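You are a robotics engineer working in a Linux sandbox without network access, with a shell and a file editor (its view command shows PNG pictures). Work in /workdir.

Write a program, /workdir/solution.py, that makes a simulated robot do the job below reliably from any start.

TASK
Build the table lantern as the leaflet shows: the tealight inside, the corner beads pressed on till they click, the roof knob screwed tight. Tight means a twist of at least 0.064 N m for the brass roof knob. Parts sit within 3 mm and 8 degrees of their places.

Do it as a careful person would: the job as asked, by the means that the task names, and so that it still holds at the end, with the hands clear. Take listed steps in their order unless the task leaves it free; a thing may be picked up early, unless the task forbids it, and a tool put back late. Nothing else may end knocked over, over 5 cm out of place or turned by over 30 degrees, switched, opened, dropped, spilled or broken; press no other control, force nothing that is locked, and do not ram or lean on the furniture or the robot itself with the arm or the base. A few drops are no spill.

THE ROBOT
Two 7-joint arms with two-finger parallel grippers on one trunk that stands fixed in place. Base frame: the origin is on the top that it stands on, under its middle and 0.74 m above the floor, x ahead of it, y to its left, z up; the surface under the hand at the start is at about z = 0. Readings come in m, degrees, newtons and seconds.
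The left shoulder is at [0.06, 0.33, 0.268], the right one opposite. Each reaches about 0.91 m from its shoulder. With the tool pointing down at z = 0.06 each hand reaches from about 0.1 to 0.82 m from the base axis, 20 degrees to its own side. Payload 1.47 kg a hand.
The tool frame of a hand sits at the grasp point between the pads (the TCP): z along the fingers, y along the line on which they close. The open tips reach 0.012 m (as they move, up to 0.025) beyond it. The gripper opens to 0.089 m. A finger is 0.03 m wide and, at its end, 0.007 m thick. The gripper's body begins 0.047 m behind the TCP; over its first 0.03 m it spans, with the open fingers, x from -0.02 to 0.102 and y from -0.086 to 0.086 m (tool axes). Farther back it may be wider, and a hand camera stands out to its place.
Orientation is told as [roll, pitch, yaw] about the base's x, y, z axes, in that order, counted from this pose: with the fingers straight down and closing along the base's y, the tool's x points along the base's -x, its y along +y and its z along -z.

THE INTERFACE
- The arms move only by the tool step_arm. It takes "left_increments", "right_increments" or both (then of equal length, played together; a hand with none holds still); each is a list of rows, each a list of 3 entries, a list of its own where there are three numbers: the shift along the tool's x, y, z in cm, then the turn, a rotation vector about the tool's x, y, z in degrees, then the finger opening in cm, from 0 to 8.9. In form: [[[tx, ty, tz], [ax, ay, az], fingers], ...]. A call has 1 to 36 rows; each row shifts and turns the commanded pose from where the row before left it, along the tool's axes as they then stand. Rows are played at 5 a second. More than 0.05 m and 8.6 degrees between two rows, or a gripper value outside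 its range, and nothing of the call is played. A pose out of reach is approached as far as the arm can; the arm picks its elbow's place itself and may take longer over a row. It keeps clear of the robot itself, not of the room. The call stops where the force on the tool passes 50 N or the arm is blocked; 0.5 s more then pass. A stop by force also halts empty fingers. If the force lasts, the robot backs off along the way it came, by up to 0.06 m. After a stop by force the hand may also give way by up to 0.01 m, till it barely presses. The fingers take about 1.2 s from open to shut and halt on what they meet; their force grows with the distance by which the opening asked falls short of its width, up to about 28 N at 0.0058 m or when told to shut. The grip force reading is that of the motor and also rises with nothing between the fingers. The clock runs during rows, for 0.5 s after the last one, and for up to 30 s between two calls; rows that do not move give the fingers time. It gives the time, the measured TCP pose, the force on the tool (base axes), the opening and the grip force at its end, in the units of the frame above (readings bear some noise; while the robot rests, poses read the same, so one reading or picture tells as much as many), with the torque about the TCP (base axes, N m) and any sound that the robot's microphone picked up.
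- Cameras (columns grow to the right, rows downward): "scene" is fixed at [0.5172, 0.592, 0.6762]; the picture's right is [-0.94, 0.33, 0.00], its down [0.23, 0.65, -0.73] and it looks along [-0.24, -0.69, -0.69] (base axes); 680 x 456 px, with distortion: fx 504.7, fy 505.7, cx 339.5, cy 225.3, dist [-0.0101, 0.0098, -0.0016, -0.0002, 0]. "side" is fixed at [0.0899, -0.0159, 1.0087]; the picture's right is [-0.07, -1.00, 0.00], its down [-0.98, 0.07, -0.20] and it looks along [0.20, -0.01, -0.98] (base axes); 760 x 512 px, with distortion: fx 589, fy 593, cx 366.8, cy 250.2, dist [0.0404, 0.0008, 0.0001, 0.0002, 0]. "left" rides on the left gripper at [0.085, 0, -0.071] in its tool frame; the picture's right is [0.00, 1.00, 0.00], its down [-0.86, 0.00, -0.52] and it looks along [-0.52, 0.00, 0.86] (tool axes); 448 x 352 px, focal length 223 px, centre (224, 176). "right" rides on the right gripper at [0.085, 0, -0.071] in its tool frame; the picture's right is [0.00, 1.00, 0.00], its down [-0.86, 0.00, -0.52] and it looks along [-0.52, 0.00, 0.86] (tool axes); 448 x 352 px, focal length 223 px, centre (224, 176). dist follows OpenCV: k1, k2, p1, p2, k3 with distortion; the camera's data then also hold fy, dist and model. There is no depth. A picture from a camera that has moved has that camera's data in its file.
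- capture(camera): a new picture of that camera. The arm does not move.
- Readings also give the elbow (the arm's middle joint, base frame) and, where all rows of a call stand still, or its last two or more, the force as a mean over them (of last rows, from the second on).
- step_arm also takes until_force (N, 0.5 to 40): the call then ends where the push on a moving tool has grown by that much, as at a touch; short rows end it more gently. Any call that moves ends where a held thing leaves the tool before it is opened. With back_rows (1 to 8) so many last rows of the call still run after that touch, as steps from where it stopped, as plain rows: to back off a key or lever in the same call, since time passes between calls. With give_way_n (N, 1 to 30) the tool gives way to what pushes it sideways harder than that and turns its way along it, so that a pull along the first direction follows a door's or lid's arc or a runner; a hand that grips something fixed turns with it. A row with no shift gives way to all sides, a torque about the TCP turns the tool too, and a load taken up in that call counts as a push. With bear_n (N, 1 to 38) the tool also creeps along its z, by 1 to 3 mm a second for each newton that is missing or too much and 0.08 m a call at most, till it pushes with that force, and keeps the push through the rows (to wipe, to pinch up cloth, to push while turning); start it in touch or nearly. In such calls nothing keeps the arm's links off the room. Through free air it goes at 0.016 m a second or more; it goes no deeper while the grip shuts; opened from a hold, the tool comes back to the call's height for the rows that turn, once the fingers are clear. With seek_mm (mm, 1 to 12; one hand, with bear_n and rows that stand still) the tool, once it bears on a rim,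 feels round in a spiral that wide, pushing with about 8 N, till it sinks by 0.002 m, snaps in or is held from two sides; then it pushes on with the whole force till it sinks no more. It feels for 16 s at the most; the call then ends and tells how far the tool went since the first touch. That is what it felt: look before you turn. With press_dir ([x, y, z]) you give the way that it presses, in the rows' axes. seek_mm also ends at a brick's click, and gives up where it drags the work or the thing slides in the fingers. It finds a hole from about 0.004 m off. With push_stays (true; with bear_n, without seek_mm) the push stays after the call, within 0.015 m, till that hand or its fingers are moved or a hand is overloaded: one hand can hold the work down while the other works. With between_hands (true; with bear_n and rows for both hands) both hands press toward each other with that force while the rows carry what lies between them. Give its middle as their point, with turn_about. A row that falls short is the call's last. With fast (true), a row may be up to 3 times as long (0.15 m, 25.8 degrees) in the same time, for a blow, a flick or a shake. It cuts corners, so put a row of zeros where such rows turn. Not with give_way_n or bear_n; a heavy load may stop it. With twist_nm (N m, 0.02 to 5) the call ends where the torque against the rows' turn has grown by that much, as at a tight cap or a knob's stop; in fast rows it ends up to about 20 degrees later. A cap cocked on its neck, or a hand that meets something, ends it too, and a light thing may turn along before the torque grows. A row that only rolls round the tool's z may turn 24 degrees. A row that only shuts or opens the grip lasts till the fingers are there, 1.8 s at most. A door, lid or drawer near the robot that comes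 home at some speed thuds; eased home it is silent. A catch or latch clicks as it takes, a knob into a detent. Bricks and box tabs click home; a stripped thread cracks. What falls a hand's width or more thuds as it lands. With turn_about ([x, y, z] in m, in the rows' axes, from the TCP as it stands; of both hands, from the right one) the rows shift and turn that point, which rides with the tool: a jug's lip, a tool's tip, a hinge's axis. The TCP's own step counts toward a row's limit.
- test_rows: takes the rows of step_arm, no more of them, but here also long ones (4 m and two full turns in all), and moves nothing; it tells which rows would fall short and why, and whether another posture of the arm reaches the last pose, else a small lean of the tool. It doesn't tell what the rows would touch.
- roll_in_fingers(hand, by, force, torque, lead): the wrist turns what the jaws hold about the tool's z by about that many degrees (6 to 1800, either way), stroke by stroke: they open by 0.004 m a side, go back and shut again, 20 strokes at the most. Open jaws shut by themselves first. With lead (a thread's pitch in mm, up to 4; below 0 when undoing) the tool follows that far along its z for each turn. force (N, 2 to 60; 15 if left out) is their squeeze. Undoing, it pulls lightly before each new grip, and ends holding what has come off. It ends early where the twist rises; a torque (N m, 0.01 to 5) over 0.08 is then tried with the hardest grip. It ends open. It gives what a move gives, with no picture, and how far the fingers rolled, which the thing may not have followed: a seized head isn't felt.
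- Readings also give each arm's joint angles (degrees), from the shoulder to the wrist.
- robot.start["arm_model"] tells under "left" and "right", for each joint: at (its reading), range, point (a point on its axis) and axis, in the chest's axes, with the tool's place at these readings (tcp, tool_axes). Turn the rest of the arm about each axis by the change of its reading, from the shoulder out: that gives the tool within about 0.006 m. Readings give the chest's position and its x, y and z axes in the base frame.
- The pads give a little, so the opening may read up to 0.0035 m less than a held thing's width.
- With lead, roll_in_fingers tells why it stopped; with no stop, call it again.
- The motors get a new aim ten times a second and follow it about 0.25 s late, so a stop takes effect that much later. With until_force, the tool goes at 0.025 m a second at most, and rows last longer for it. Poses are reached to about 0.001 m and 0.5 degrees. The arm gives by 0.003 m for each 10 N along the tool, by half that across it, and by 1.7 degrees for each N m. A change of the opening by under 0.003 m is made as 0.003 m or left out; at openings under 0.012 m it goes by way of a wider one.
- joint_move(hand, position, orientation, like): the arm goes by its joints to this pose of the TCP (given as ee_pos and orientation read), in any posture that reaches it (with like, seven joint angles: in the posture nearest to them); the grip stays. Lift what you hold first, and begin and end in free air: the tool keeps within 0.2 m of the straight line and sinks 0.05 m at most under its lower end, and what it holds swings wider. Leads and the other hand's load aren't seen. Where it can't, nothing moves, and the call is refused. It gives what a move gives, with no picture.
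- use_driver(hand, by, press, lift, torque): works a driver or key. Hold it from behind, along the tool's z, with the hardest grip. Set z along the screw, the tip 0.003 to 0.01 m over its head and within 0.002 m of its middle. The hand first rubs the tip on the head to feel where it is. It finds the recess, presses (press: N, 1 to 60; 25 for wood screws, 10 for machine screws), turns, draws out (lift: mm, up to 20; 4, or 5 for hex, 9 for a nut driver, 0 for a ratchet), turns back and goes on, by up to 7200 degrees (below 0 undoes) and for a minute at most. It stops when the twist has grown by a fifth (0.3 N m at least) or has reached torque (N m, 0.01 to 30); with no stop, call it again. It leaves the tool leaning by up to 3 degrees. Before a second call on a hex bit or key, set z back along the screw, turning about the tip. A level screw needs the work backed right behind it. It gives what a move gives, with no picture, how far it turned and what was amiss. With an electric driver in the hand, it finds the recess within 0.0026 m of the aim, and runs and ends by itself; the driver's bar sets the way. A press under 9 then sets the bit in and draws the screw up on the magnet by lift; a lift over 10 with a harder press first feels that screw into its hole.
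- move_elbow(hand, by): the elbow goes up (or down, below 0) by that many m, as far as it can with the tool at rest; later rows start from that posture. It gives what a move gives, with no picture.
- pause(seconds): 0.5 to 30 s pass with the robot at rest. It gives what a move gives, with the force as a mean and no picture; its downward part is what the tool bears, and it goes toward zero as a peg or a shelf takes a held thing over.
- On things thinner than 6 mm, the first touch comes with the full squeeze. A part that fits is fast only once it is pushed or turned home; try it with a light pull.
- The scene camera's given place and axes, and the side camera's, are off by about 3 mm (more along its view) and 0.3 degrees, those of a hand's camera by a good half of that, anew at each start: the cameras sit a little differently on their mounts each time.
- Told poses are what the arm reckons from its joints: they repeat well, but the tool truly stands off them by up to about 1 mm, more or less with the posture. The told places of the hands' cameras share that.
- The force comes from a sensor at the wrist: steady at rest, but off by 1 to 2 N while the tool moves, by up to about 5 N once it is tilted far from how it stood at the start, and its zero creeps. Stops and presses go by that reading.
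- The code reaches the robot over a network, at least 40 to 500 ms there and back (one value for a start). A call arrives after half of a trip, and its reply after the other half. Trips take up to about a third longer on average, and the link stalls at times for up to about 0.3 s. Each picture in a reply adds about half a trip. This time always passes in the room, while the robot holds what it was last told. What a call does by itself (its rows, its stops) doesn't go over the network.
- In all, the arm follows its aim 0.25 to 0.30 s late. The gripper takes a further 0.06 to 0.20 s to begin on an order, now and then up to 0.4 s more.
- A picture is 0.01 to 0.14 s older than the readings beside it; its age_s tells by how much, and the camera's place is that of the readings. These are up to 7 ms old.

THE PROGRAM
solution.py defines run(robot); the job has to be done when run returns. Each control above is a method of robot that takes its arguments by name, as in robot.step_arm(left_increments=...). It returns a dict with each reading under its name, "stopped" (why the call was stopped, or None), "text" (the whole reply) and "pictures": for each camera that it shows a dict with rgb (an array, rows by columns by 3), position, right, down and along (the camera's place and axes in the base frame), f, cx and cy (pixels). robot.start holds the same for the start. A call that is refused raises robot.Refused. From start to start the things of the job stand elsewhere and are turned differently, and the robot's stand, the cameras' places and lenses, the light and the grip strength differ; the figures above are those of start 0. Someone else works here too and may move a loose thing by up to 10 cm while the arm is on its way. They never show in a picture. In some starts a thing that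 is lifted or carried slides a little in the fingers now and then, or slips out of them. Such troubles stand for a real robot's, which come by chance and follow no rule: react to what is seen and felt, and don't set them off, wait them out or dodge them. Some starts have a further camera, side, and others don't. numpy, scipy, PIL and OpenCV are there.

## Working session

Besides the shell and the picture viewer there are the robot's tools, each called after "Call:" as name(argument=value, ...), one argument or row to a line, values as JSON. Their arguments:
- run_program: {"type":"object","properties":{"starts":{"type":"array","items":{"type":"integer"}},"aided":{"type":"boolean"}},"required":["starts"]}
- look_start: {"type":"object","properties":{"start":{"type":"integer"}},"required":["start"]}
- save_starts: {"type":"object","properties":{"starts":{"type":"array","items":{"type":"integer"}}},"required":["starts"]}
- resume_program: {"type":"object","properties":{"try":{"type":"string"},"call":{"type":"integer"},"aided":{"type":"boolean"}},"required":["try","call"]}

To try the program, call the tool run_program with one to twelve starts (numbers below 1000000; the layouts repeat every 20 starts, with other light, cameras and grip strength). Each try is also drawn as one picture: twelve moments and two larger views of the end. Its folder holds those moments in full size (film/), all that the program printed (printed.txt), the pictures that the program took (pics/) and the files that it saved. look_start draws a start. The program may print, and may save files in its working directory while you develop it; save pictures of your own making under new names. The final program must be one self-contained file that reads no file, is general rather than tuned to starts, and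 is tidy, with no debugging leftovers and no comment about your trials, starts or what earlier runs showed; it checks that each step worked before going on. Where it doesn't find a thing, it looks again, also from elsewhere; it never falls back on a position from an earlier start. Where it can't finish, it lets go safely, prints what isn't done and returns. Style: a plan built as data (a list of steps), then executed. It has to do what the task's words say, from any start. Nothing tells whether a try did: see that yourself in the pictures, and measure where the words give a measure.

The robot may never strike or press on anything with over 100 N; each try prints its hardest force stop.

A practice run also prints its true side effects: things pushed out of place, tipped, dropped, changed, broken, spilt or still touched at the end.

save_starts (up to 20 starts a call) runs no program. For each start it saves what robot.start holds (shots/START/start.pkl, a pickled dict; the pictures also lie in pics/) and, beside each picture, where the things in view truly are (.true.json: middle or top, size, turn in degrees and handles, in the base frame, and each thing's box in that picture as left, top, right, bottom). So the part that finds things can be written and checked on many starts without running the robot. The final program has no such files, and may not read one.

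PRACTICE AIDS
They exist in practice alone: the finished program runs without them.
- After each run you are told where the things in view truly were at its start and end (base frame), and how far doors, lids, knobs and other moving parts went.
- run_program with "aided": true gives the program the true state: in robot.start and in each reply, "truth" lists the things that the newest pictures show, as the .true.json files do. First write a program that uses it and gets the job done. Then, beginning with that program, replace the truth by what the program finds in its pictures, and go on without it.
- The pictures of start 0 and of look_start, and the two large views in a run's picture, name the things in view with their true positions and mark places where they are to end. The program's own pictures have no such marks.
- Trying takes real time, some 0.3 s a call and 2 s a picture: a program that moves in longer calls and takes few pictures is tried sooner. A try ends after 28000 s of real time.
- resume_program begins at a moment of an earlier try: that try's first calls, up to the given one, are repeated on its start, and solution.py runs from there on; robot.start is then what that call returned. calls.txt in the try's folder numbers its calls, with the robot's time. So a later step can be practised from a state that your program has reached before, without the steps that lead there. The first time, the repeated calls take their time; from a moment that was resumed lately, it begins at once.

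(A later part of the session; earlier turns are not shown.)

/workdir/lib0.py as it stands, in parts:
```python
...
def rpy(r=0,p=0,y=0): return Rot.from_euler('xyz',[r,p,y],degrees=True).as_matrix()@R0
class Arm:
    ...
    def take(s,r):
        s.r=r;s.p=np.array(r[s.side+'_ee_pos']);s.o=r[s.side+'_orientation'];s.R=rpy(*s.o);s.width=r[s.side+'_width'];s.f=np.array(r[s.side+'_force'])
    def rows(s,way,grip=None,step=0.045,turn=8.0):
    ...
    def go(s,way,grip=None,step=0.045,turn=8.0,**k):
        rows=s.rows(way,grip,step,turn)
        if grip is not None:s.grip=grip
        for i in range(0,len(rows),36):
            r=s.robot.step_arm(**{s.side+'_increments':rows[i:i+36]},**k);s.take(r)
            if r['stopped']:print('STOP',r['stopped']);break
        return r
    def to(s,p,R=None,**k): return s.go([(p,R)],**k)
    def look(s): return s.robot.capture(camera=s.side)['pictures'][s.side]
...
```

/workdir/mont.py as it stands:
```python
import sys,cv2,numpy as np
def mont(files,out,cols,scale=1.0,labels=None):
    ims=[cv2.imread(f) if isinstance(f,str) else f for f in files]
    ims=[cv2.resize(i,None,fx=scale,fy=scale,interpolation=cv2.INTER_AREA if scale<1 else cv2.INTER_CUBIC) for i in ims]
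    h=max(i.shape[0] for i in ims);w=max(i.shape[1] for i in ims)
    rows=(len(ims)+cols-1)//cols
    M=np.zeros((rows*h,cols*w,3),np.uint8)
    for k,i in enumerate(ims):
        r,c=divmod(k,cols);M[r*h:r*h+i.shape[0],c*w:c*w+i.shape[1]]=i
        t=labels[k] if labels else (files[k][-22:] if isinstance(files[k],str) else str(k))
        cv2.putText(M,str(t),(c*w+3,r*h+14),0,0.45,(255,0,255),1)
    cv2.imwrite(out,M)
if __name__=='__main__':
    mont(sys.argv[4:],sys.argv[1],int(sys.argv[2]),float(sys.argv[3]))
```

View /workdir/v/a.png

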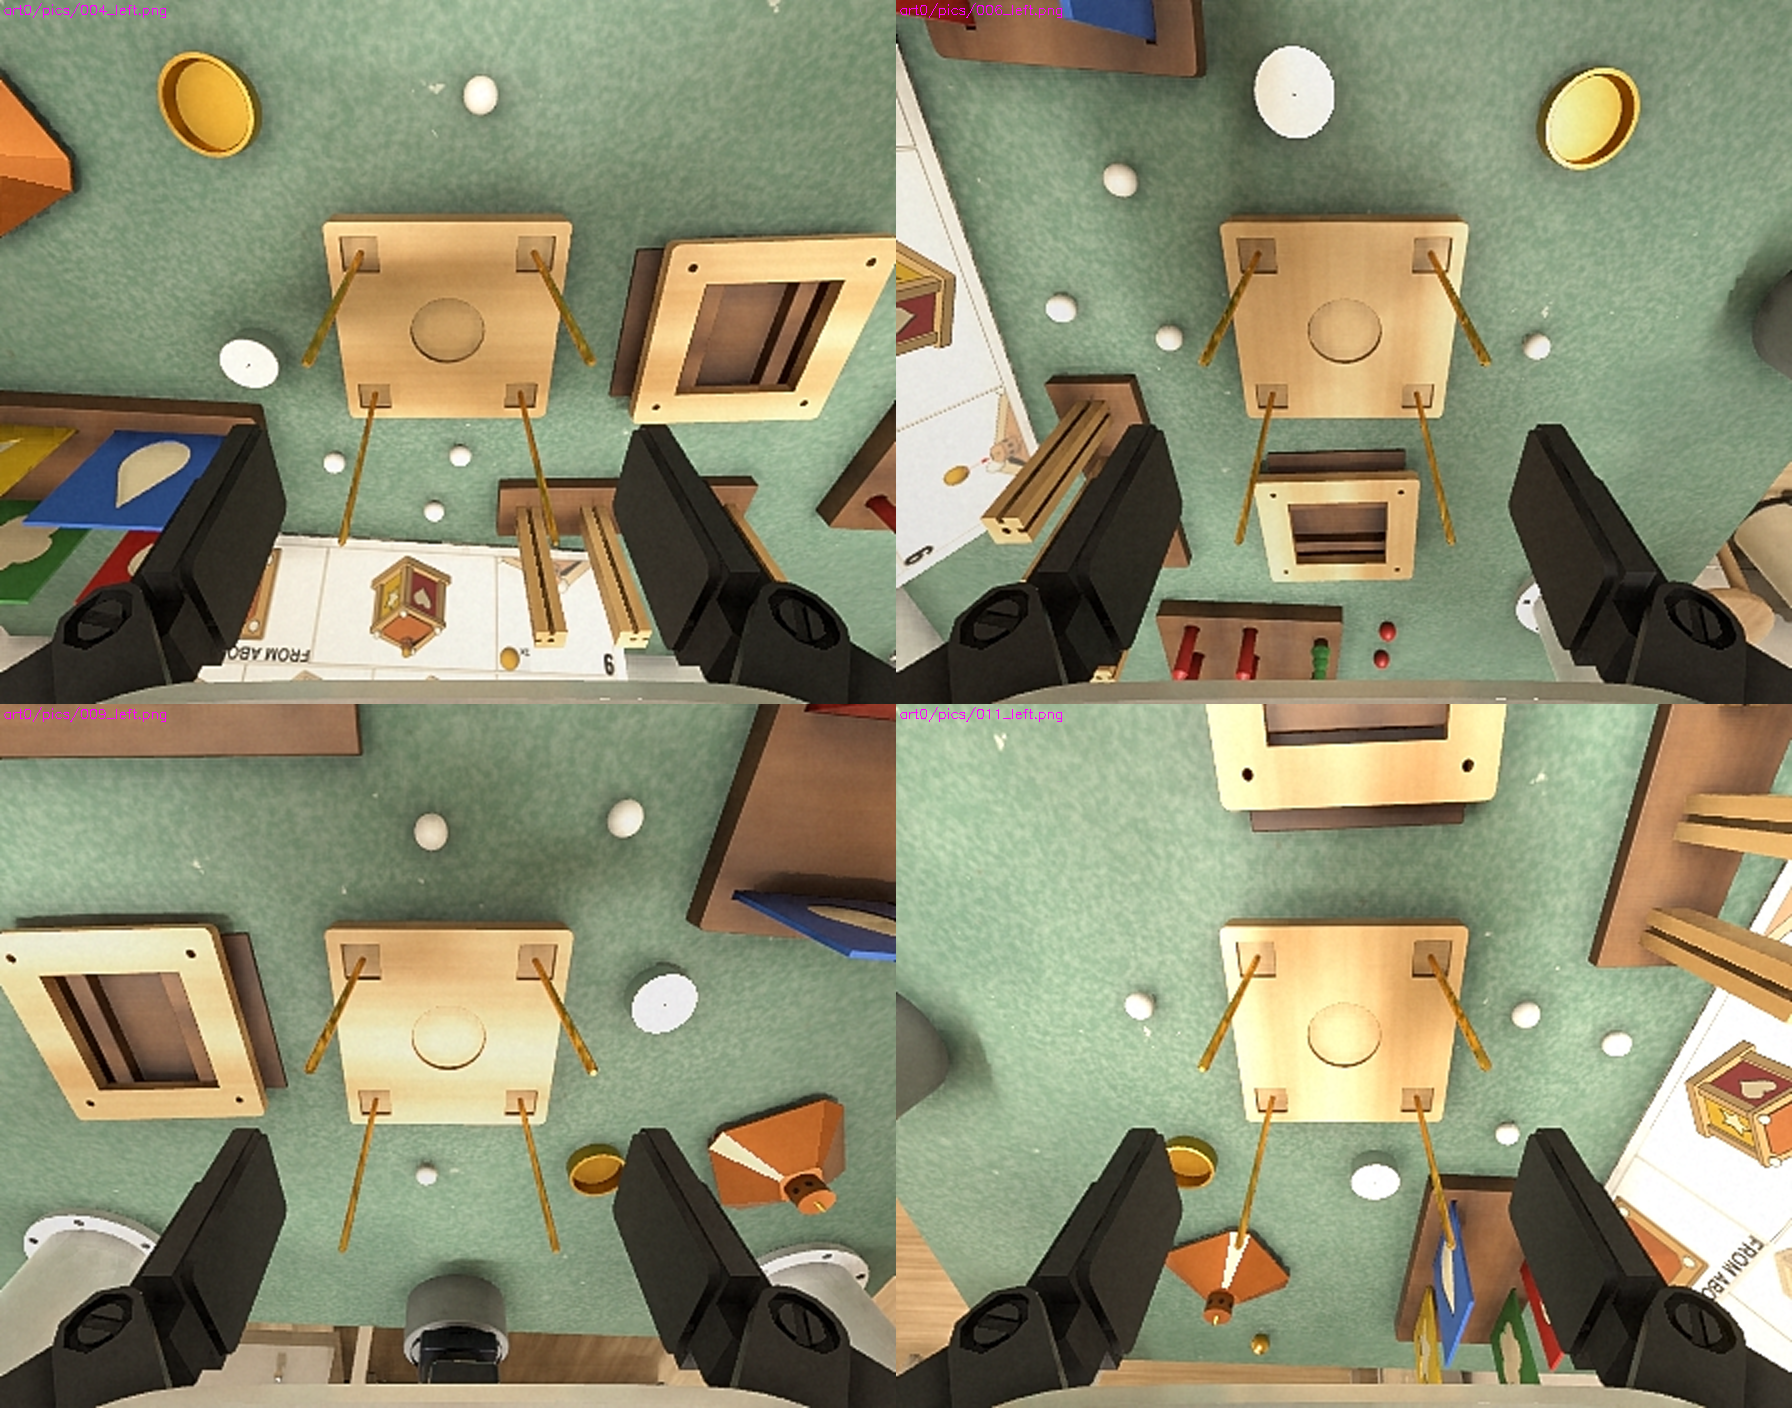

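View /workdir/v/b.png

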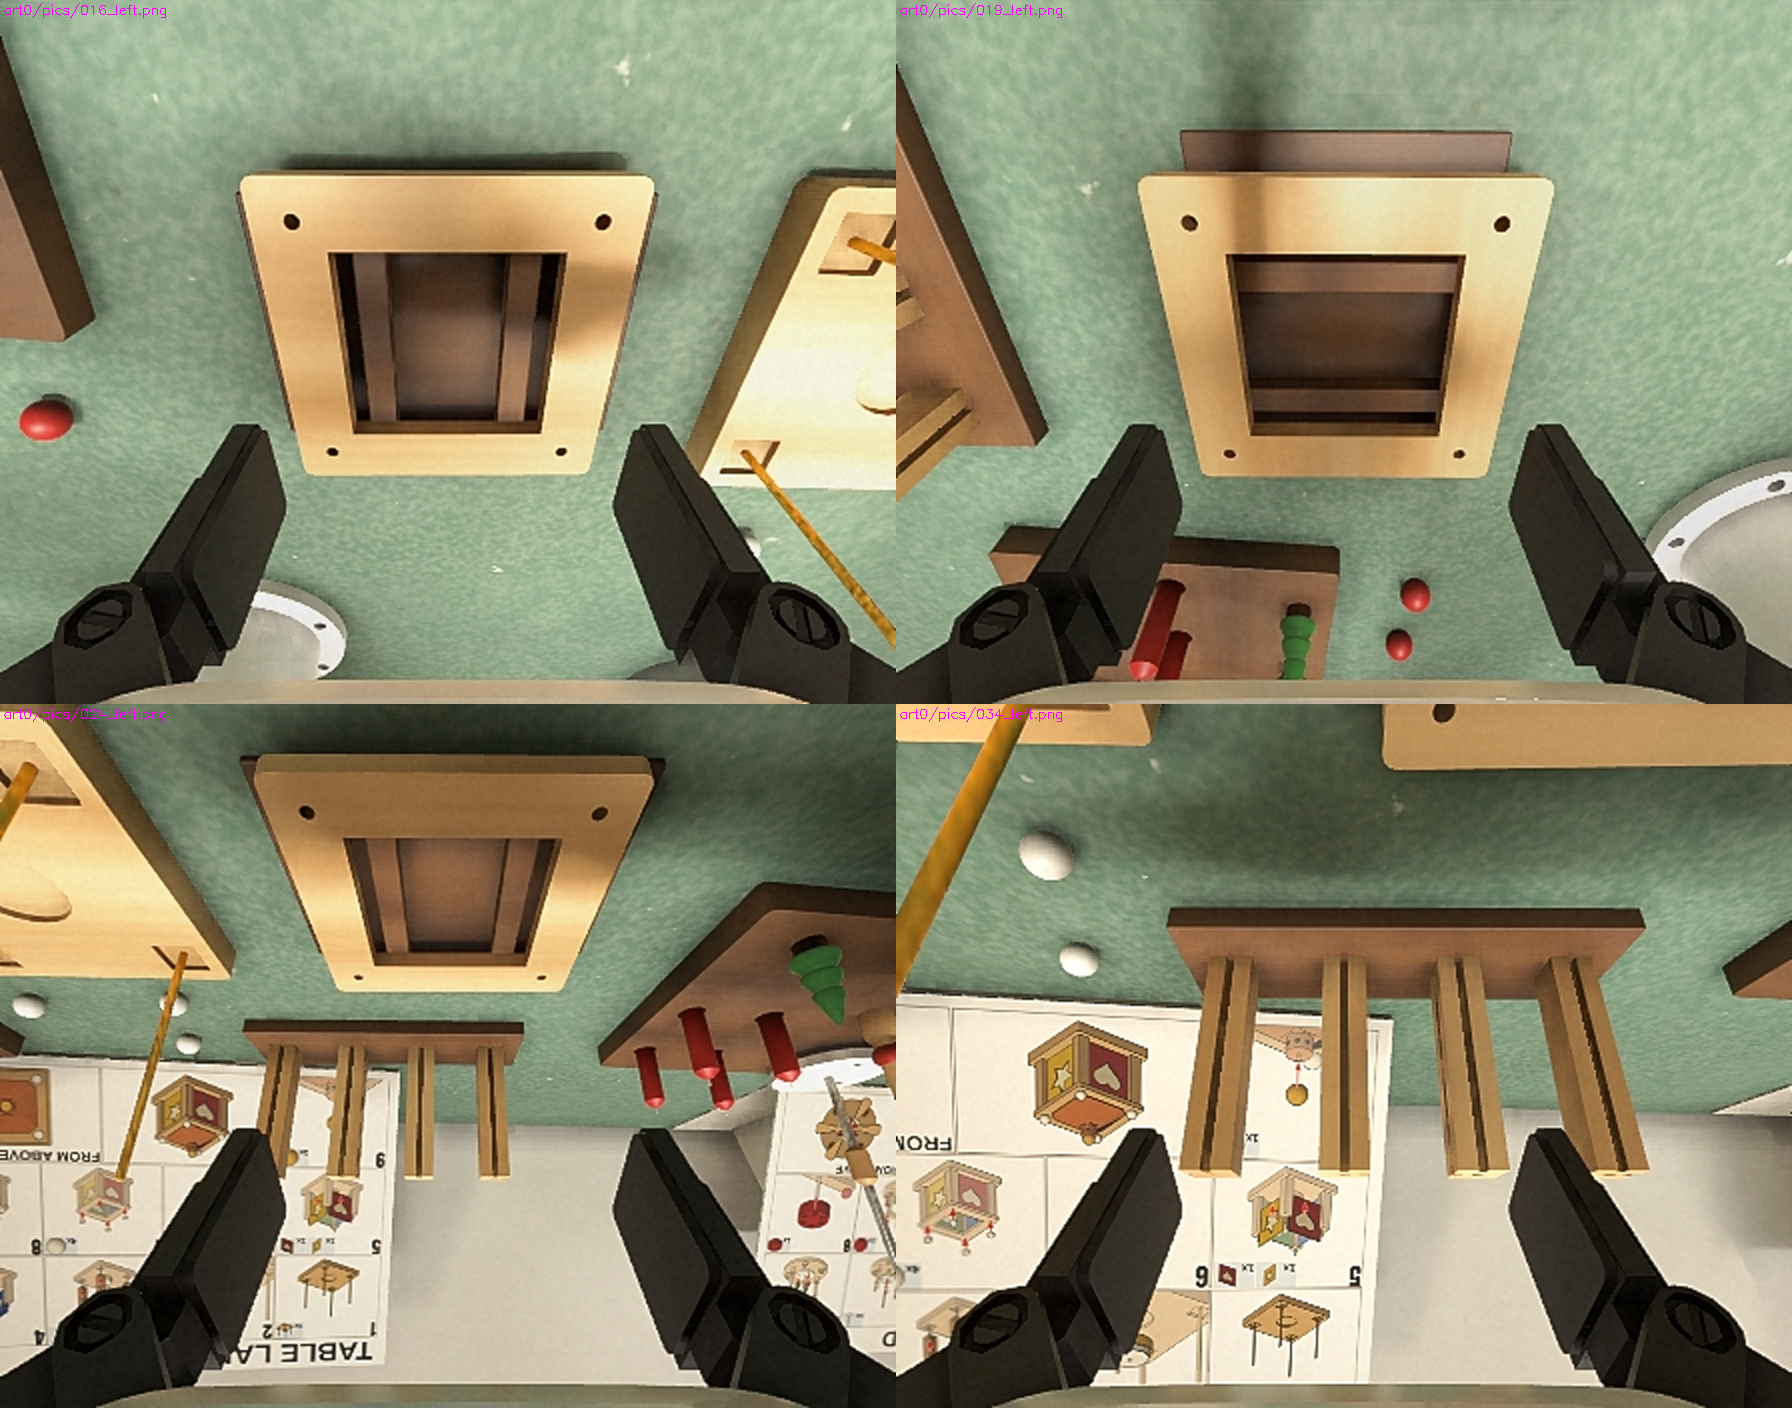

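```bash
cd /workdir; python3 - <<'E'
from mont import *
d='runs/004_start0/pics/'
def c(n,x,y,w=150,h=120): 
    i=cv2.imread(d+n+'.png');return i[y-h//2:y+h//2,x-w//2:x+w//2]
mont([c('026_left',224,176),c('029_left',224,176),c('031_left',224,176),c('045_right',224,176),c('048_right',224,176),c('050_right',224,165),c('053_right',224,165),c('055_right',224,176),c('058_right',224,176)],'v/a.png',3,4)
mont([d+n+'.png' for n in ('038_right','040_right','043_right','055_right')],'v/b.png',2,1.7)
E
```

```text
(no output)
```

View /workdir/v/a.png

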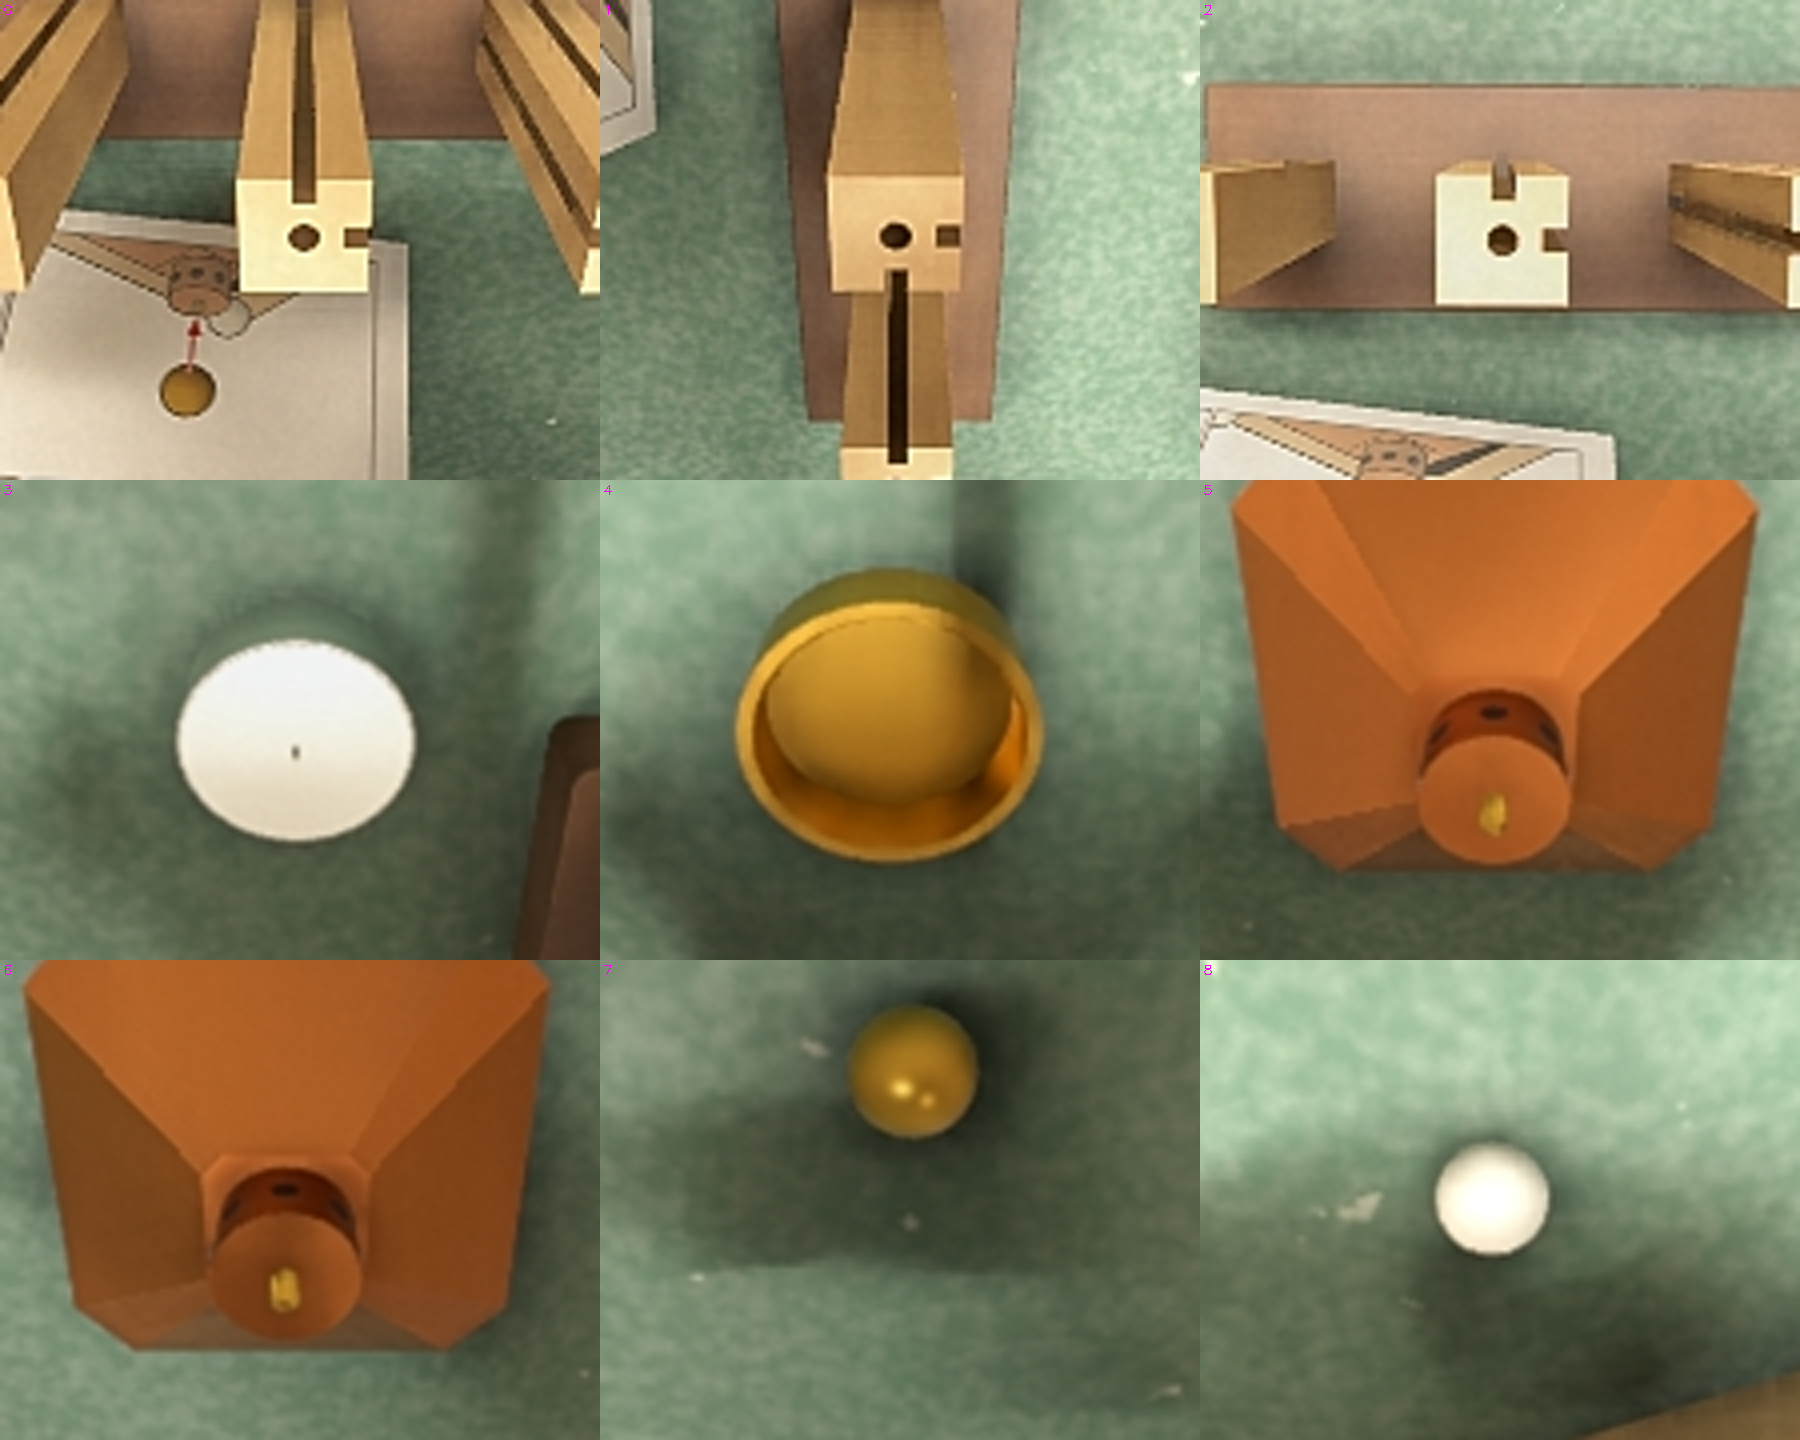

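View /workdir/v/b.png

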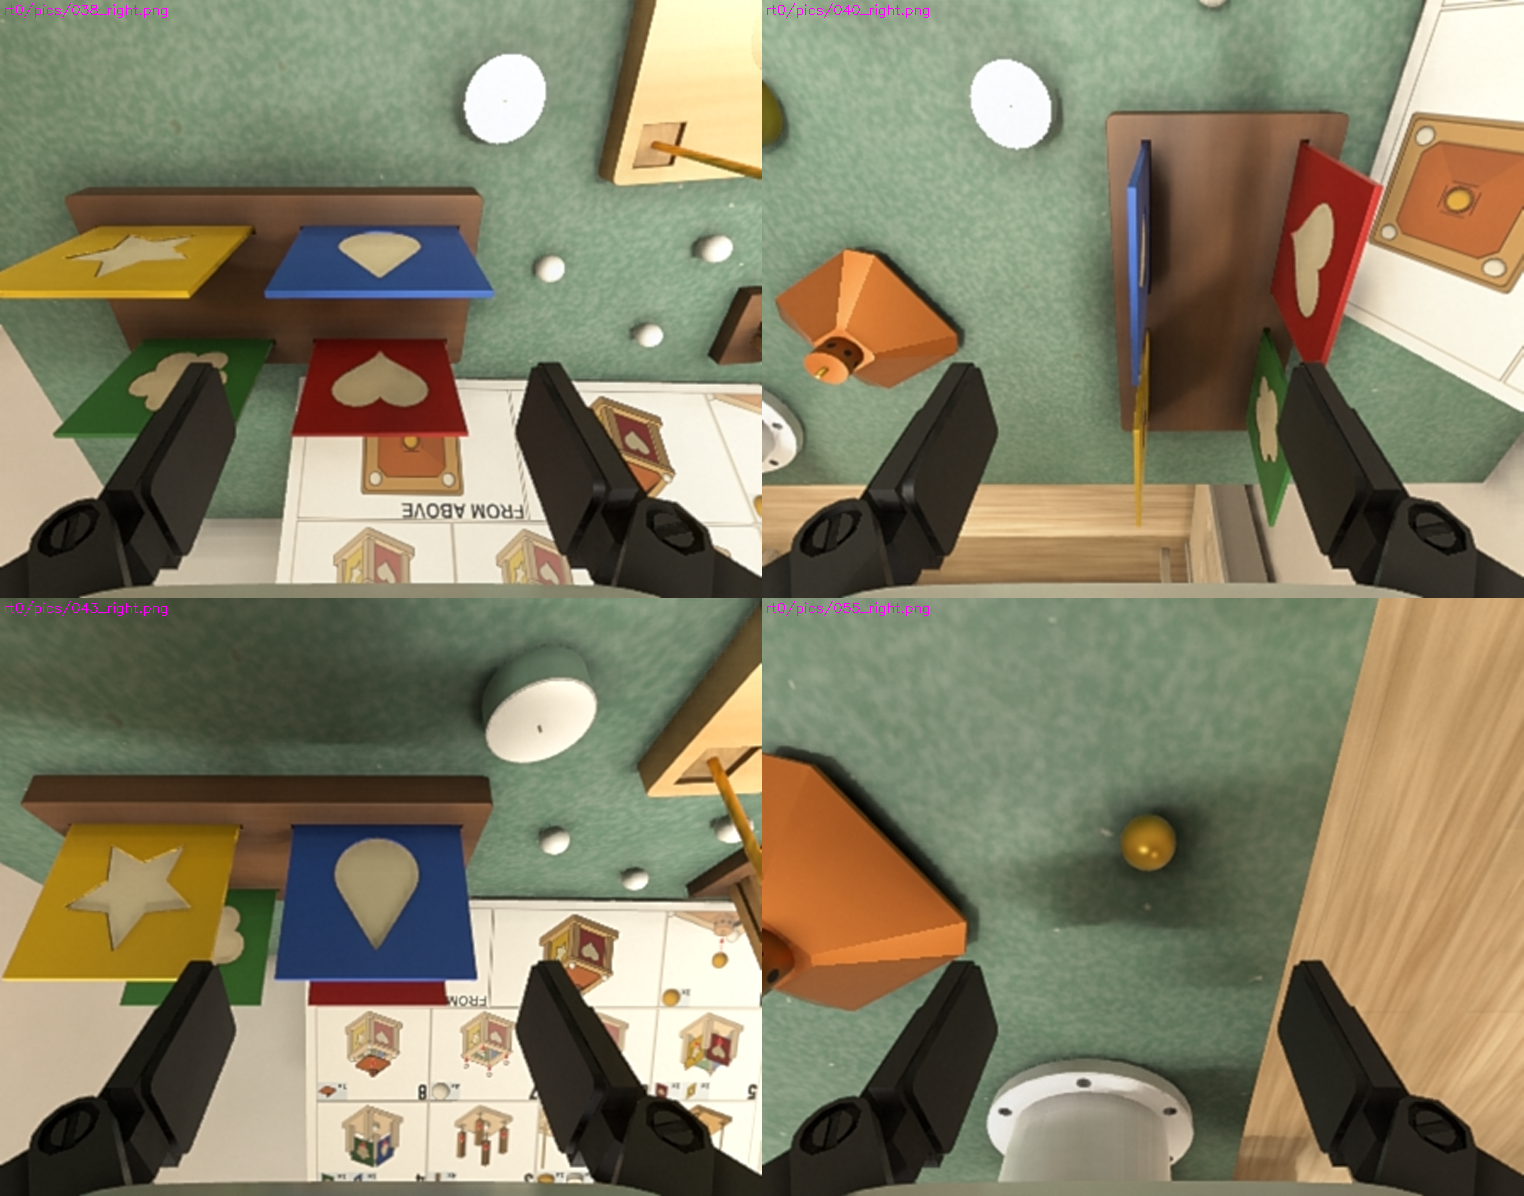

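```bash
cd /workdir; cat > e3.py <<'E'
def run(robot):
    L=Arm(robot,'left');Rr=Arm(robot,'right')
    Rr.to([0.35,-0.3,0.25])
    L.to([0.33,0.05,0.25],rpy(0,0,90))
    def raw(rows,**k):
        p=L.p.copy();t=L.r['t'];r=robot.step_arm(left_increments=rows,**k);L.take(r);print('  ',rows[0][:2],len(rows),k,'->',((L.p-p)*1000).round(1),L.p,L.o,round(r['t']-t,1),L.f)
    print(L.p,L.o)
    Z=[0,0,0]
    for i in range(3): raw([[Z,Z,8.9]])
    for i in range(8): raw([[[0.02,0,0],Z,8.9]])
    for i in range(8): raw([[[-0.02,0,0],Z,8.9]])
    for i in range(6): raw([[[0,0.05,0],Z,8.9]])
    for i in range(6): raw([[[0,-0.05,0],Z,8.9]])
    for i in range(5): raw([[Z,[0.1,0,0],8.9]])
    for i in range(3): raw([[[0,0,1],Z,8.9]])
    for i in range(3): raw([[[0,0,-1],Z,8.9]])
    for i in range(3): raw([[[0,0,0.1],Z,8.9]]*10,until_force=3)
    for i in range(3): raw([[[0,0,-1],Z,8.9]]+[[Z,Z,8.9]]*2)
    r=robot.pause(seconds=1);print(r['text'])
    # gripper seen from the other hand
    Rr.to([0.33,-0.17,0.33],rpy(0,0,90)@Rot.from_euler('y',-45,degrees=True).as_matrix())
    for g in (8.9,6,4,2,0):
        r=L.go([(L.p,None)],grip=g);print(g,L.width,r['t'],r['left_grip_force']);L.look()
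    L.to([0.33,0.08,0.25],rpy(0,0,0),grip=8.9);Rr.look()
    L.to([0.33,0.08,0.25],rpy(0,0,90));Rr.look()
    L.go([(L.p,None)],grip=2);Rr.look()
    L.go([(L.p,None)],grip=0);Rr.look()
    print(Rr.p,Rr.o)
    print(robot.test_rows(left_increments=[[[0,0,10],Z,8.9],[[-50,0,0],Z,8.9]]))
E
cat lib0.py e3.py > solution.py
```

```text
(no output)
```

Call:
run_program(
  starts=[0],
)

```text
start 0: the program ran to its end; ended at 71 s after 71 calls; force stops 0; side effects: none; picture: runs/005_start0/film.png
truly, at the start (base frame, m): lantern base middle [0.319, 0.032, 0.066], turned -86.0 degrees; brass tealight dish middle [0.204, -0.095, 0.007], turned -164.0 degrees; tealight middle [0.352, -0.096, 0.009], turned 9.0 degrees; grooved post middle [0.478, 0.272, 0.062], turned 95.0 degrees; grooved post middle [0.483, 0.219, 0.062], turned -175.0 degrees; grooved post middle [0.487, 0.165, 0.062], turned 95.0 degrees; grooved post middle [0.492, 0.111, 0.062], turned -175.0 degrees; red window panel middle [0.494, -0.157, 0.052], turned -90.0 degrees; yellow window panel middle [0.414, -0.273, 0.052], turned -90.0 degrees; green window panel middle [0.494, -0.273, 0.052], turned -90.0 degrees; blue window panel middle [0.414, -0.157, 0.052], turned -90.0 degrees; square frame middle [0.31, 0.222, 0.019], turned -84.0 degrees; copper roof middle [0.226, -0.233, 0.029], turned 30.0 degrees; white corner bead middle [0.499, 0.033, 0.008], turned 75.0 degrees; white corner bead middle [0.447, -0.049, 0.008], turned -39.0 degrees; white corner bead middle [0.189, 0.039, 0.008], turned 111.0 degrees
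truly, at the end (base frame, m): lantern base middle [0.319, 0.032, 0.066], turned -86.0 degrees; brass tealight dish middle [0.204, -0.095, 0.007], turned -164.0 degrees; tealight middle [0.352, -0.096, 0.009], turned 9.0 degrees; grooved post middle [0.478, 0.272, 0.062], turned 95.0 degrees; grooved post middle [0.483, 0.219, 0.062], turned -175.0 degrees; grooved post middle [0.487, 0.165, 0.062], turned 95.0 degrees; grooved post middle [0.492, 0.111, 0.062], turned -175.0 degrees; red window panel middle [0.494, -0.157, 0.052], turned -90.0 degrees; yellow window panel middle [0.414, -0.273, 0.052], turned -90.0 degrees; green window panel middle [0.494, -0.273, 0.052], turned -90.0 degrees; blue window panel middle [0.414, -0.157, 0.052], turned -90.0 degrees; square frame middle [0.31, 0.222, 0.019], turned -84.0 degrees; copper roof middle [0.226, -0.233, 0.029], turned 30.0 degrees; white corner bead middle [0.499, 0.033, 0.008], turned 75.0 degrees; white corner bead middle [0.447, -0.049, 0.008], turned -39.0 degrees; white corner bead middle [0.189, 0.039, 0.008], turned 111.0 degrees
, [0.1, 0, 0]] 1 {} -> [0. 0. 0.] [0.3303 0.05   0.2488] [-0.4, 0.1, 90.1] 0.8 [-0.9 -0.1  0.7]
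   [[0, 0, 1], [0, 0, 0]] 1 {} -> [-0.1 -0.4 -9.6] [0.3302 0.0496 0.2392] [-0.4, 0.1, 90.1] 0.8 [-0.3  0.   0.3]
   [[0, 0, 1], [0, 0, 0]] 1 {} -> [-0.8  0.4 -9.7] [0.3294 0.05   0.2295] [-0.4, 0.1, 90.1] 0.8 [-0.6  0.2  0.5]
   [[0, 0, 1], [0, 0, 0]] 1 {} -> [ 0.3 -0.6 -9.5] [0.3297 0.0494 0.22  ] [-0.4, 0.1, 90.1] 0.8 [-0.3 -0.2  0.5]
   [[0, 0, -1], [0, 0, 0]] 1 {} -> [-0.2  0.5  9.3] [0.3295 0.0499 0.2293] [-0.4, 0.1, 90.1] 0.9 [-0.7  0.2  0.6]
   [[0, 0, -1], [0, 0, 0]] 1 {} -> [-0.1  0.3 10.2] [0.3294 0.0502 0.2395] [-0.4, 0.1, 90.1] 0.8 [-0.1  0.1  0.4]
   [[0, 0, -1], [0, 0, 0]] 1 {} -> [ 0.2 -0.3 10.6] [0.3296 0.0499 0.2501] [-0.4, 0.2, 90.1] 0.8 [-0.3 -0.1  0.6]
   [[0, 0, 0.1], [0, 0, 0]] 10 {'until_force': 3} -> [  0.4  -0.3 -10.5] [0.33   0.0496 0.2396] [-0.4, 0.1, 90.1] 2.6 [-0.3 -0.3  0.4]
   [[0, 0, 0.1], [0, 0, 0]] 10 {'until_force': 3} -> [ -0.1   0.4 -10.6] [0.3299 0.05   0.229 ] [-0.4, 0.1, 90.1] 2.6 [-0.4 -0.2  0.5]
   [[0, 0, 0.1], [0, 0, 0]] 10 {'until_force': 3} -> [ 0.5 -0.5 -9.9] [0.3304 0.0495 0.2191] [-0.4, 0.1, 90.1] 2.7 [-0.7  0.   0.5]
   [[0, 0, -1], [0, 0, 0]] 3 {} -> [-0.4  0.4 10.6] [0.33   0.0499 0.2297] [-0.4, 0.1, 90.1] 1.2 [-0.4 -0.1  0.3]
   [[0, 0, -1], [0, 0, 0]] 3 {} -> [-0.5  0.2  9.7] [0.3295 0.0501 0.2394] [-0.4, 0.1, 90.1] 1.2 [-0.5 -0.1  0.5]
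   [[0, 0, -1], [0, 0, 0]] 3 {} -> [ 0.2  0.1 10.3] [0.3297 0.0502 0.2497] [-0.4, 0.1, 90.1] 1.2 [-0.4  0.1  0.4]
t: 52.1
left_ee_pos: [0.3297, 0.0502, 0.2496]
left_orientation: [-0.4, 0.1, 90.1]
left_force: [-0.4, 0.1, 0.3]
left_mean force: [-0.4, 0.04, 0.34]
left_ft_torque: [-0.02, -0.04, -0.01]
left_width: 0.0888
left_grip_force: 0.0
left_joint angles: [49.1, -16.6, -2.6, 130.5, -1.0, 65.8, -42.9]
left_elbow: [0.04, 0.357, 0.564]
right_ee_pos: [0.3495, -0.2998, 0.25]
right_orientation: [0.1, 0.0, 0.1]
right_force: [0.1, 0.0, 0.1]
right_mean force: [0.0, -0.11, 0.0]
right_ft_torque: [0.0, 0.01, 0.0]
right_width: 0.0888
right_grip_force: 0.1
right_joint angles: [62.1, -53.1, -41.7, 143.5, -32.3, 82.6, -141.4]
right_elbow: [-0.0081, -0.533, 0.4751]
chest position: [-0.0001, 0.0001, 0.268]
chest axes: [[1.0, 0.0, 0.0], [0.0, 1.0, 0.0], [0.0, 0.0, 1.0]]
8.9 0.0888 55.9 0.2
6 0.06 57.4 0.1
4 0.0401 58.7 0.1
2 0.0199 60.2 0.1
0 0.0 61.5 22.9
[ 0.3336 -0.1884  0.319 ] [6.0, -38.8, 73.2]
{'stopped': None, 'text': 'every row is in reach', 'every row is in reach': '', 'pictures': {}}
```

```bash
cd /workdir; cut -c1-900 runs/005_start0/printed.txt
```

```text
[0.3301 0.0498 0.2493] [0.1, -0.1, 90.3]
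   [[0, 0, 0], [0, 0, 0]] 1 {} -> [-0.1  0.2  0.2] [0.33   0.05   0.2495] [0.1, 0.0, 90.1] 0.8 [-0.4 -0.3  0.4]
   [[0, 0, 0], [0, 0, 0]] 1 {} -> [0.1 0.  0. ] [0.3301 0.05   0.2495] [0.1, 0.0, 90.1] 0.8 [-0.5 -0.2  0.4]
   [[0, 0, 0], [0, 0, 0]] 1 {} -> [0. 0. 0.] [0.3301 0.05   0.2495] [0.1, 0.0, 90.1] 0.8 [-0.3 -0.3  0.4]
   [[0.02, 0, 0], [0, 0, 0]] 1 {} -> [-0.1  0.   0. ] [0.33   0.05   0.2495] [0.1, 0.0, 90.1] 0.9 [-0.4 -0.2  0.4]
   [[0.02, 0, 0], [0, 0, 0]] 1 {} -> [0. 0. 0.] [0.33   0.05   0.2495] [0.1, 0.0, 90.1] 0.8 [-0.4 -0.2  0.3]
   [[0.02, 0, 0], [0, 0, 0]] 1 {} -> [0.1 0.  0. ] [0.3301 0.05   0.2495] [0.1, 0.0, 90.1] 0.8 [-0.4 -0.2  0.4]
   [[0.02, 0, 0], [0, 0, 0]] 1 {} -> [-0.5 -1.4 -0.3] [0.3296 0.0486 0.2492] [0.1, 0.0, 90.1] 0.8 [-0.1 -0.3  0.2]
   [[0.02, 0, 0], [0, 0, 0]] 1 {} -> [0.1 0.3 0. ] [0.3297 0.0489 0.2492] [0.1, 0.0, 90.1] 0.9 [-0.2 -0.3  0.2]
   [[0.02, 0, 0], [0, 0, 0]] 1 {} -> [0. 0. 0.] [0.3297 0.0489 0.2492] [0.1, 0.0, 90.1] 0.8 [-0.2 -0.3  0.3]
   [[0.02, 0, 0], [0, 0, 0]] 1 {} -> [0. 0. 0.] [0.3297 0.0489 0.2492] [0.1, 0.0, 90.1] 0.8 [-0.2 -0.3  0.2]
   [[0.02, 0, 0], [0, 0, 0]] 1 {} -> [-0.5 -1.   0.2] [0.3292 0.0479 0.2494] [0.1, 0.0, 90.1] 0.8 [-0.1 -0.2  0.2]
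   [[-0.02, 0, 0], [0, 0, 0]] 1 {} -> [0.1 0.1 0. ] [0.3293 0.048  0.2494] [0.1, 0.0, 90.1] 0.8 [-0.1 -0.3  0.2]
   [[-0.02, 0, 0], [0, 0, 0]] 1 {} -> [ 0.8  1.1 -0.1] [0.3301 0.0491 0.2493] [0.1, 0.0, 90.1] 0.8 [ 0.2 -0.2  0.4]
   [[-0.02, 0, 0], [0, 0, 0]] 1 {} -> [-0.1 -0.1  0. ] [0.33   0.049  0.2493] [0.1, 0.0, 90.1] 0.9 [ 0.2 -0.3  0.4]
   [[-0.02, 0, 0], [0, 0, 0]] 1 {} -> [0. 0. 0.] [0.33   0.049  0.2493] [0.1, 0.0, 90.1] 0.8 [ 0.2 -0.2  0.5]
   [[-0.02, 0, 0], [0, 0, 0]] 1 {} -> [0. 0. 0.] [0.33   0.049  0.2493] [0.1, 0.0, 90.1] 0.8 [ 0.3 -0.2  0.5]
   [[-0.02, 0, 0], [0, 0, 0]] 1 {} -> [0. 0. 0.] [0.33   0.049  0.2493] [0.1, 0.0, 90.1] 0.8 [ 0.2 -0.2  0.5]
   [[-0.02, 0, 0], [0, 0, 0]] 1 {} -> [0.2 1.  0. ] [0.3302 0.05   0.2493] [0.1, 0.0, 90.1] 0.9 [ 0.5 -0.1  0.6]
   [[-0.02, 0, 0], [0, 0, 0]] 1 {} -> [ 0.  -0.1  0. ] [0.3302 0.0499 0.2493] [0.1, 0.0, 90.1] 0.8 [ 0.4 -0.2  0.5]
   [[0, 0.05, 0], [0, 0, 0]] 1 {} -> [-1.   0.3  0. ] [0.3292 0.0502 0.2493] [0.1, 0.0, 90.1] 0.8 [-0.1 -0.2  0.1]
   [[0, 0.05, 0], [0, 0, 0]] 1 {} -> [ 0.1  0.  -0.1] [0.3293 0.0502 0.2492] [0.1, 0.0, 90.1] 0.8 [ 0.  -0.1  0.1]
   [[0, 0.05, 0], [0, 0, 0]] 1 {} -> [-1.3 -0.6  0. ] [0.328  0.0496 0.2492] [0.1, 0.0, 90.1] 0.8 [0.  0.1 0.5]
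   [[0, 0.05, 0], [0, 0, 0]] 1 {} -> [0.1 0.  0. ] [0.3281 0.0496 0.2492] [0.1, 0.0, 90.1] 0.8 [0.  0.  0.5]
   [[0, 0.05, 0], [0, 0, 0]] 1 {} -> [-1.3  0.2  0.2] [0.3268 0.0498 0.2494] [0.1, 0.0, 90.1] 0.9 [-0.1  0.1  0.5]
   [[0, 0.05, 0], [0, 0, 0]] 1 {} -> [0.1 0.  0. ] [0.3269 0.0498 0.2494] [0.1, 0.0, 90.1] 0.8 [-0.1  0.1  0.5]
   [[0, -0.05, 0], [0, 0, 0]] 1 {} -> [-0.1  0.   0. ] [0.3268 0.0498 0.2494] [0.1, 0.0, 90.1] 0.8 [-0.1  0.1  0.5]
   [[0, -0.05, 0], [0, 0, 0]] 1 {} -> [ 1.4 -0.2 -0.2] [0.3282 0.0496 0.2492] [0.1, 0.0, 90.1] 0.8 [-0.2  0.1  0.5]
   [[0, -0.05, 0], [0, 0, 0]] 1 {} -> [-0.1  0.   0.1] [0.3281 0.0496 0.2493] [0.1, 0.0, 90.1] 0.8 [-0.2  0.   0.6]
   [[0, -0.05, 0], [0, 0, 0]] 1 {} -> [ 1.  -0.3  0. ] [0.3291 0.0493 0.2493] [0.1, 0.0, 90.1] 0.9 [-0.5 -0.1  0.5]
   [[0, -0.05, 0], [0, 0, 0]] 1 {} -> [ 0.2  1.  -0.2] [0.3293 0.0503 0.2491] [0.1, 0.0, 90.1] 0.8 [-0.4 -0.2  0.4]
   [[0, -0.05, 0], [0, 0, 0]] 1 {} -> [ 0.  -0.1  0. ] [0.3293 0.0502 0.2491] [0.1, 0.0, 90.1] 0.8 [-0.4 -0.3  0.3]
   [[0, 0, 0], [0.1, 0, 0]] 1 {} -> [0. 0. 0.] [0.3293 0.0502 0.2491] [0.1, 0.0, 90.1] 0.8 [-0.3 -0.3  0.2]
   [[0, 0, 0], [0.1, 0, 0]] 1 {} -> [0. 0. 0.] [0.3293 0.0502 0.2491] [0.1, 0.0, 90.1] 0.8 [-0.3 -0.3  0.3]
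   [[0, 0, 0], [0.1, 0, 0]] 1 {} -> [ 1.  -0.1 -0.4] [0.3303 0.0501 0.2487] [-0.4, 0.1, 90.1] 0.9 [-0.9 -0.1  0.7]
   [[0, 0, 0], [0.1, 0, 0]] 1 {} -> [ 0.  -0.1  0.1] [0.3303 0.05   0.2488] [-0.4, 0.1, 90.1] 0.8 [-0.9 -0.1  0.6]
   [[0, 0, 0], [0.1, 0, 0]] 1 {} -> [0. 0. 0.] [0.3303 0.05   0.2488] [-0.4, 0.1, 90.1] 0.8 [-0.9 -0.1  0.7]
   [[0, 0, 1], [0, 0, 0]] 1 {} -> [-0.1 -0.4 -9.6] [0.3302 0.0496 0.2392] [-0.4, 0.1, 90.1] 0.8 [-0.3  0.   0.3]
   [[0, 0, 1], [0, 0, 0]] 1 {} -> [-0.8  0.4 -9.7] [0.3294 0.05   0.2295] [-0.4, 0.1, 90.1] 0.8 [-0.6  0.2  0.5]
   [[0, 0, 1], [0, 0, 0]] 1 {} -> [ 0.3 -0.6 -9.5] [0.3297 0.0494 0.22  ] [-0.4, 0.1, 90.1] 0.8 [-0.3 -0.2  0.5]
   [[0, 0, -1], [0, 0, 0]] 1 {} -> [-0.2  0.5  9.3] [0.3295 0.0499 0.2293] [-0.4, 0.1, 90.1] 0.9 [-0.7  0.2  0.6]
   [[0, 0, -1], [0, 0, 0]] 1 {} -> [-0.1  0.3 10.2] [0.3294 0.0502 0.2395] [-0.4, 0.1, 90.1] 0.8 [-0.1  0.1  0.4]
   [[0, 0, -1], [0, 0, 0]] 1 {} -> [ 0.2 -0.3 10.6] [0.3296 0.0499 0.2501] [-0.4, 0.2, 90.1] 0.8 [-0.3 -0.1  0.6]
   [[0, 0, 0.1], [0, 0, 0]] 10 {'until_force': 3} -> [  0.4  -0.3 -10.5] [0.33   0.0496 0.2396] [-0.4, 0.1, 90.1] 2.6 [-0.3 -0.3  0.4]
   [[0, 0, 0.1], [0, 0, 0]] 10 {'until_force': 3} -> [ -0.1   0.4 -10.6] [0.3299 0.05   0.229 ] [-0.4, 0.1, 90.1] 2.6 [-0.4 -0.2  0.5]
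   [[0, 0, 0.1], [0, 0, 0]] 10 {'until_force': 3} -> [ 0.5 -0.5 -9.9] [0.3304 0.0495 0.2191] [-0.4, 0.1, 90.1] 2.7 [-0.7  0.   0.5]
   [[0, 0, -1], [0, 0, 0]] 3 {} -> [-0.4  0.4 10.6] [0.33   0.0499 0.2297] [-0.4, 0.1, 90.1] 1.2 [-0.4 -0.1  0.3]
   [[0, 0, -1], [0, 0, 0]] 3 {} -> [-0.5  0.2  9.7] [0.3295 0.0501 0.2394] [-0.4, 0.1, 90.1] 1.2 [-0.5 -0.1  0.5]
   [[0, 0, -1], [0, 0, 0]] 3 {} -> [ 0.2  0.1 10.3] [0.3297 0.0502 0.2497] [-0.4, 0.1, 90.1] 1.2 [-0.4  0.1  0.4]
t: 52.1
left_ee_pos: [0.3297, 0.0502, 0.2496]
left_orientation: [-0.4, 0.1, 90.1]
left_force: [-0.4, 0.1, 0.3]
left_mean force: [-0.4, 0.04, 0.34]
left_ft_torque: [-0.02, -0.04, -0.01]
left_width: 0.0888
left_grip_force: 0.0
left_joint angles: [49.1, -16.6, -2.6, 130.5, -1.0, 65.8, -42.9]
left_elbow: [0.04, 0.357, 0.564]
right_ee_pos: [0.3495, -0.2998, 0.25]
right_orientation: [0.1, 0.0, 0.1]
right_force: [0.1, 0.0, 0.1]
right_mean force: [0.0, -0.11, 0.0]
right_ft_torque: [0.0, 0.01, 0.0]
right_width: 0.0888
right_grip_force: 0.1
right_joint angles: [62.1, -53.1, -41.7, 143.5, -32.3, 82.6, -141.4]
right_elbow: [-0.0081, -0.533, 0.4751]
chest position: [-0.0001, 0.0001, 0.268]
chest axes: [[1.0, 0.0, 0.0], [0.0, 1.0, 0.0], [0.0, 0.0, 1.0]]
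8.9 0.0888 55.9 0.2
6 0.06 57.4 0.1
4 0.0401 58.7 0.1
2 0.0199 60.2 0.1
0 0.0 61.5 22.9
[ 0.3336 -0.1884  0.319 ] [6.0, -38.8, 73.2]
{'stopped': None, 'text': 'every row is in reach', 'every row is in reach': '', 'pictures': {}}
```

```bash
cd /workdir
python3 - <<'E'
from mont import *
import glob
f=sorted(glob.glob('runs/005_start0/pics/*.png'))[4:]
print([x[-13:-4] for x in f])
mont(f,'v/a.png',3,1.3)
E
cat > e4.py <<'E'
def run(robot):
    L=Arm(robot,'left');Rr=Arm(robot,'right')
    Rr.to([0.35,-0.4,0.25])
    L.to([0.33,0.15,0.40],rpy(0,0,90))
    def show(r,p,t,tag):
        L.take(r);print('  ',tag,'->',((L.p-p)*1000).round(1),L.p,L.o,round(r['t']-t,1),L.f,r['stopped'])
    def raw(rows,**k):
        p=L.p.copy();t=L.r['t'];r=robot.step_arm(left_increments=rows,**k);show(r,p,t,(rows[0][:2],len(rows),k));return r
    Z=[0,0,0]
    for i in range(3):
        r=raw([[Z,Z,8.9]],bear_n=1)
        if i==0: print([l for l in r['text'].split('\n') if not l.startswith(('left_','right_','chest'))])
        raw([[Z,Z,8.9]])
        raw([[[0,0,-1],Z,8.9]])
        L.to([0.33,0.15,0.40],rpy(0,0,90));print(L.p,L.o)
    raw([[Z,Z,8.9]]*3,bear_n=3)
    L.to([0.33,0.15,0.40],rpy(0,0,90));print(L.p,L.o)
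    for i in range(4): raw([[[0,0,0.02],Z,8.9]],give_way_n=5)
    for i in range(4): raw([[[0,0,0.5],Z,8.9]],give_way_n=5)
    for i in range(8):
        p=L.p.copy();t=L.r['t'];q=[0.33+0.0002*i,0.15,0.35]
        r=robot.joint_move(hand='left',position=q,orientation=[0,0,90]);show(r,p,t,q)
    for i in range(4):
        p=L.p.copy();t=L.r['t'];q=[0.33,0.15,0.34-0.003*i]
        r=robot.joint_move(hand='left',position=q,orientation=[0,0,90]);show(r,p,t,q)
    raw([[Z,Z,8.9]])
    for i in range(6): raw([[[0,0,0.06],Z,8.9]])
    for i in range(6): raw([[[0,0,0.1],Z,8.9],[[0,0,-0.1],Z,8.9]])
    for i in range(4): raw([[Z,[0,0,1],8.9],[Z,[0,0,-1],8.9]])
E
cat lib0.py e4.py > solution.py
```

```text
['/063_left', '/066_left', '/068_left', '/070_left', '/072_left', '075_right', '077_right', '079_right', '082_right']
```

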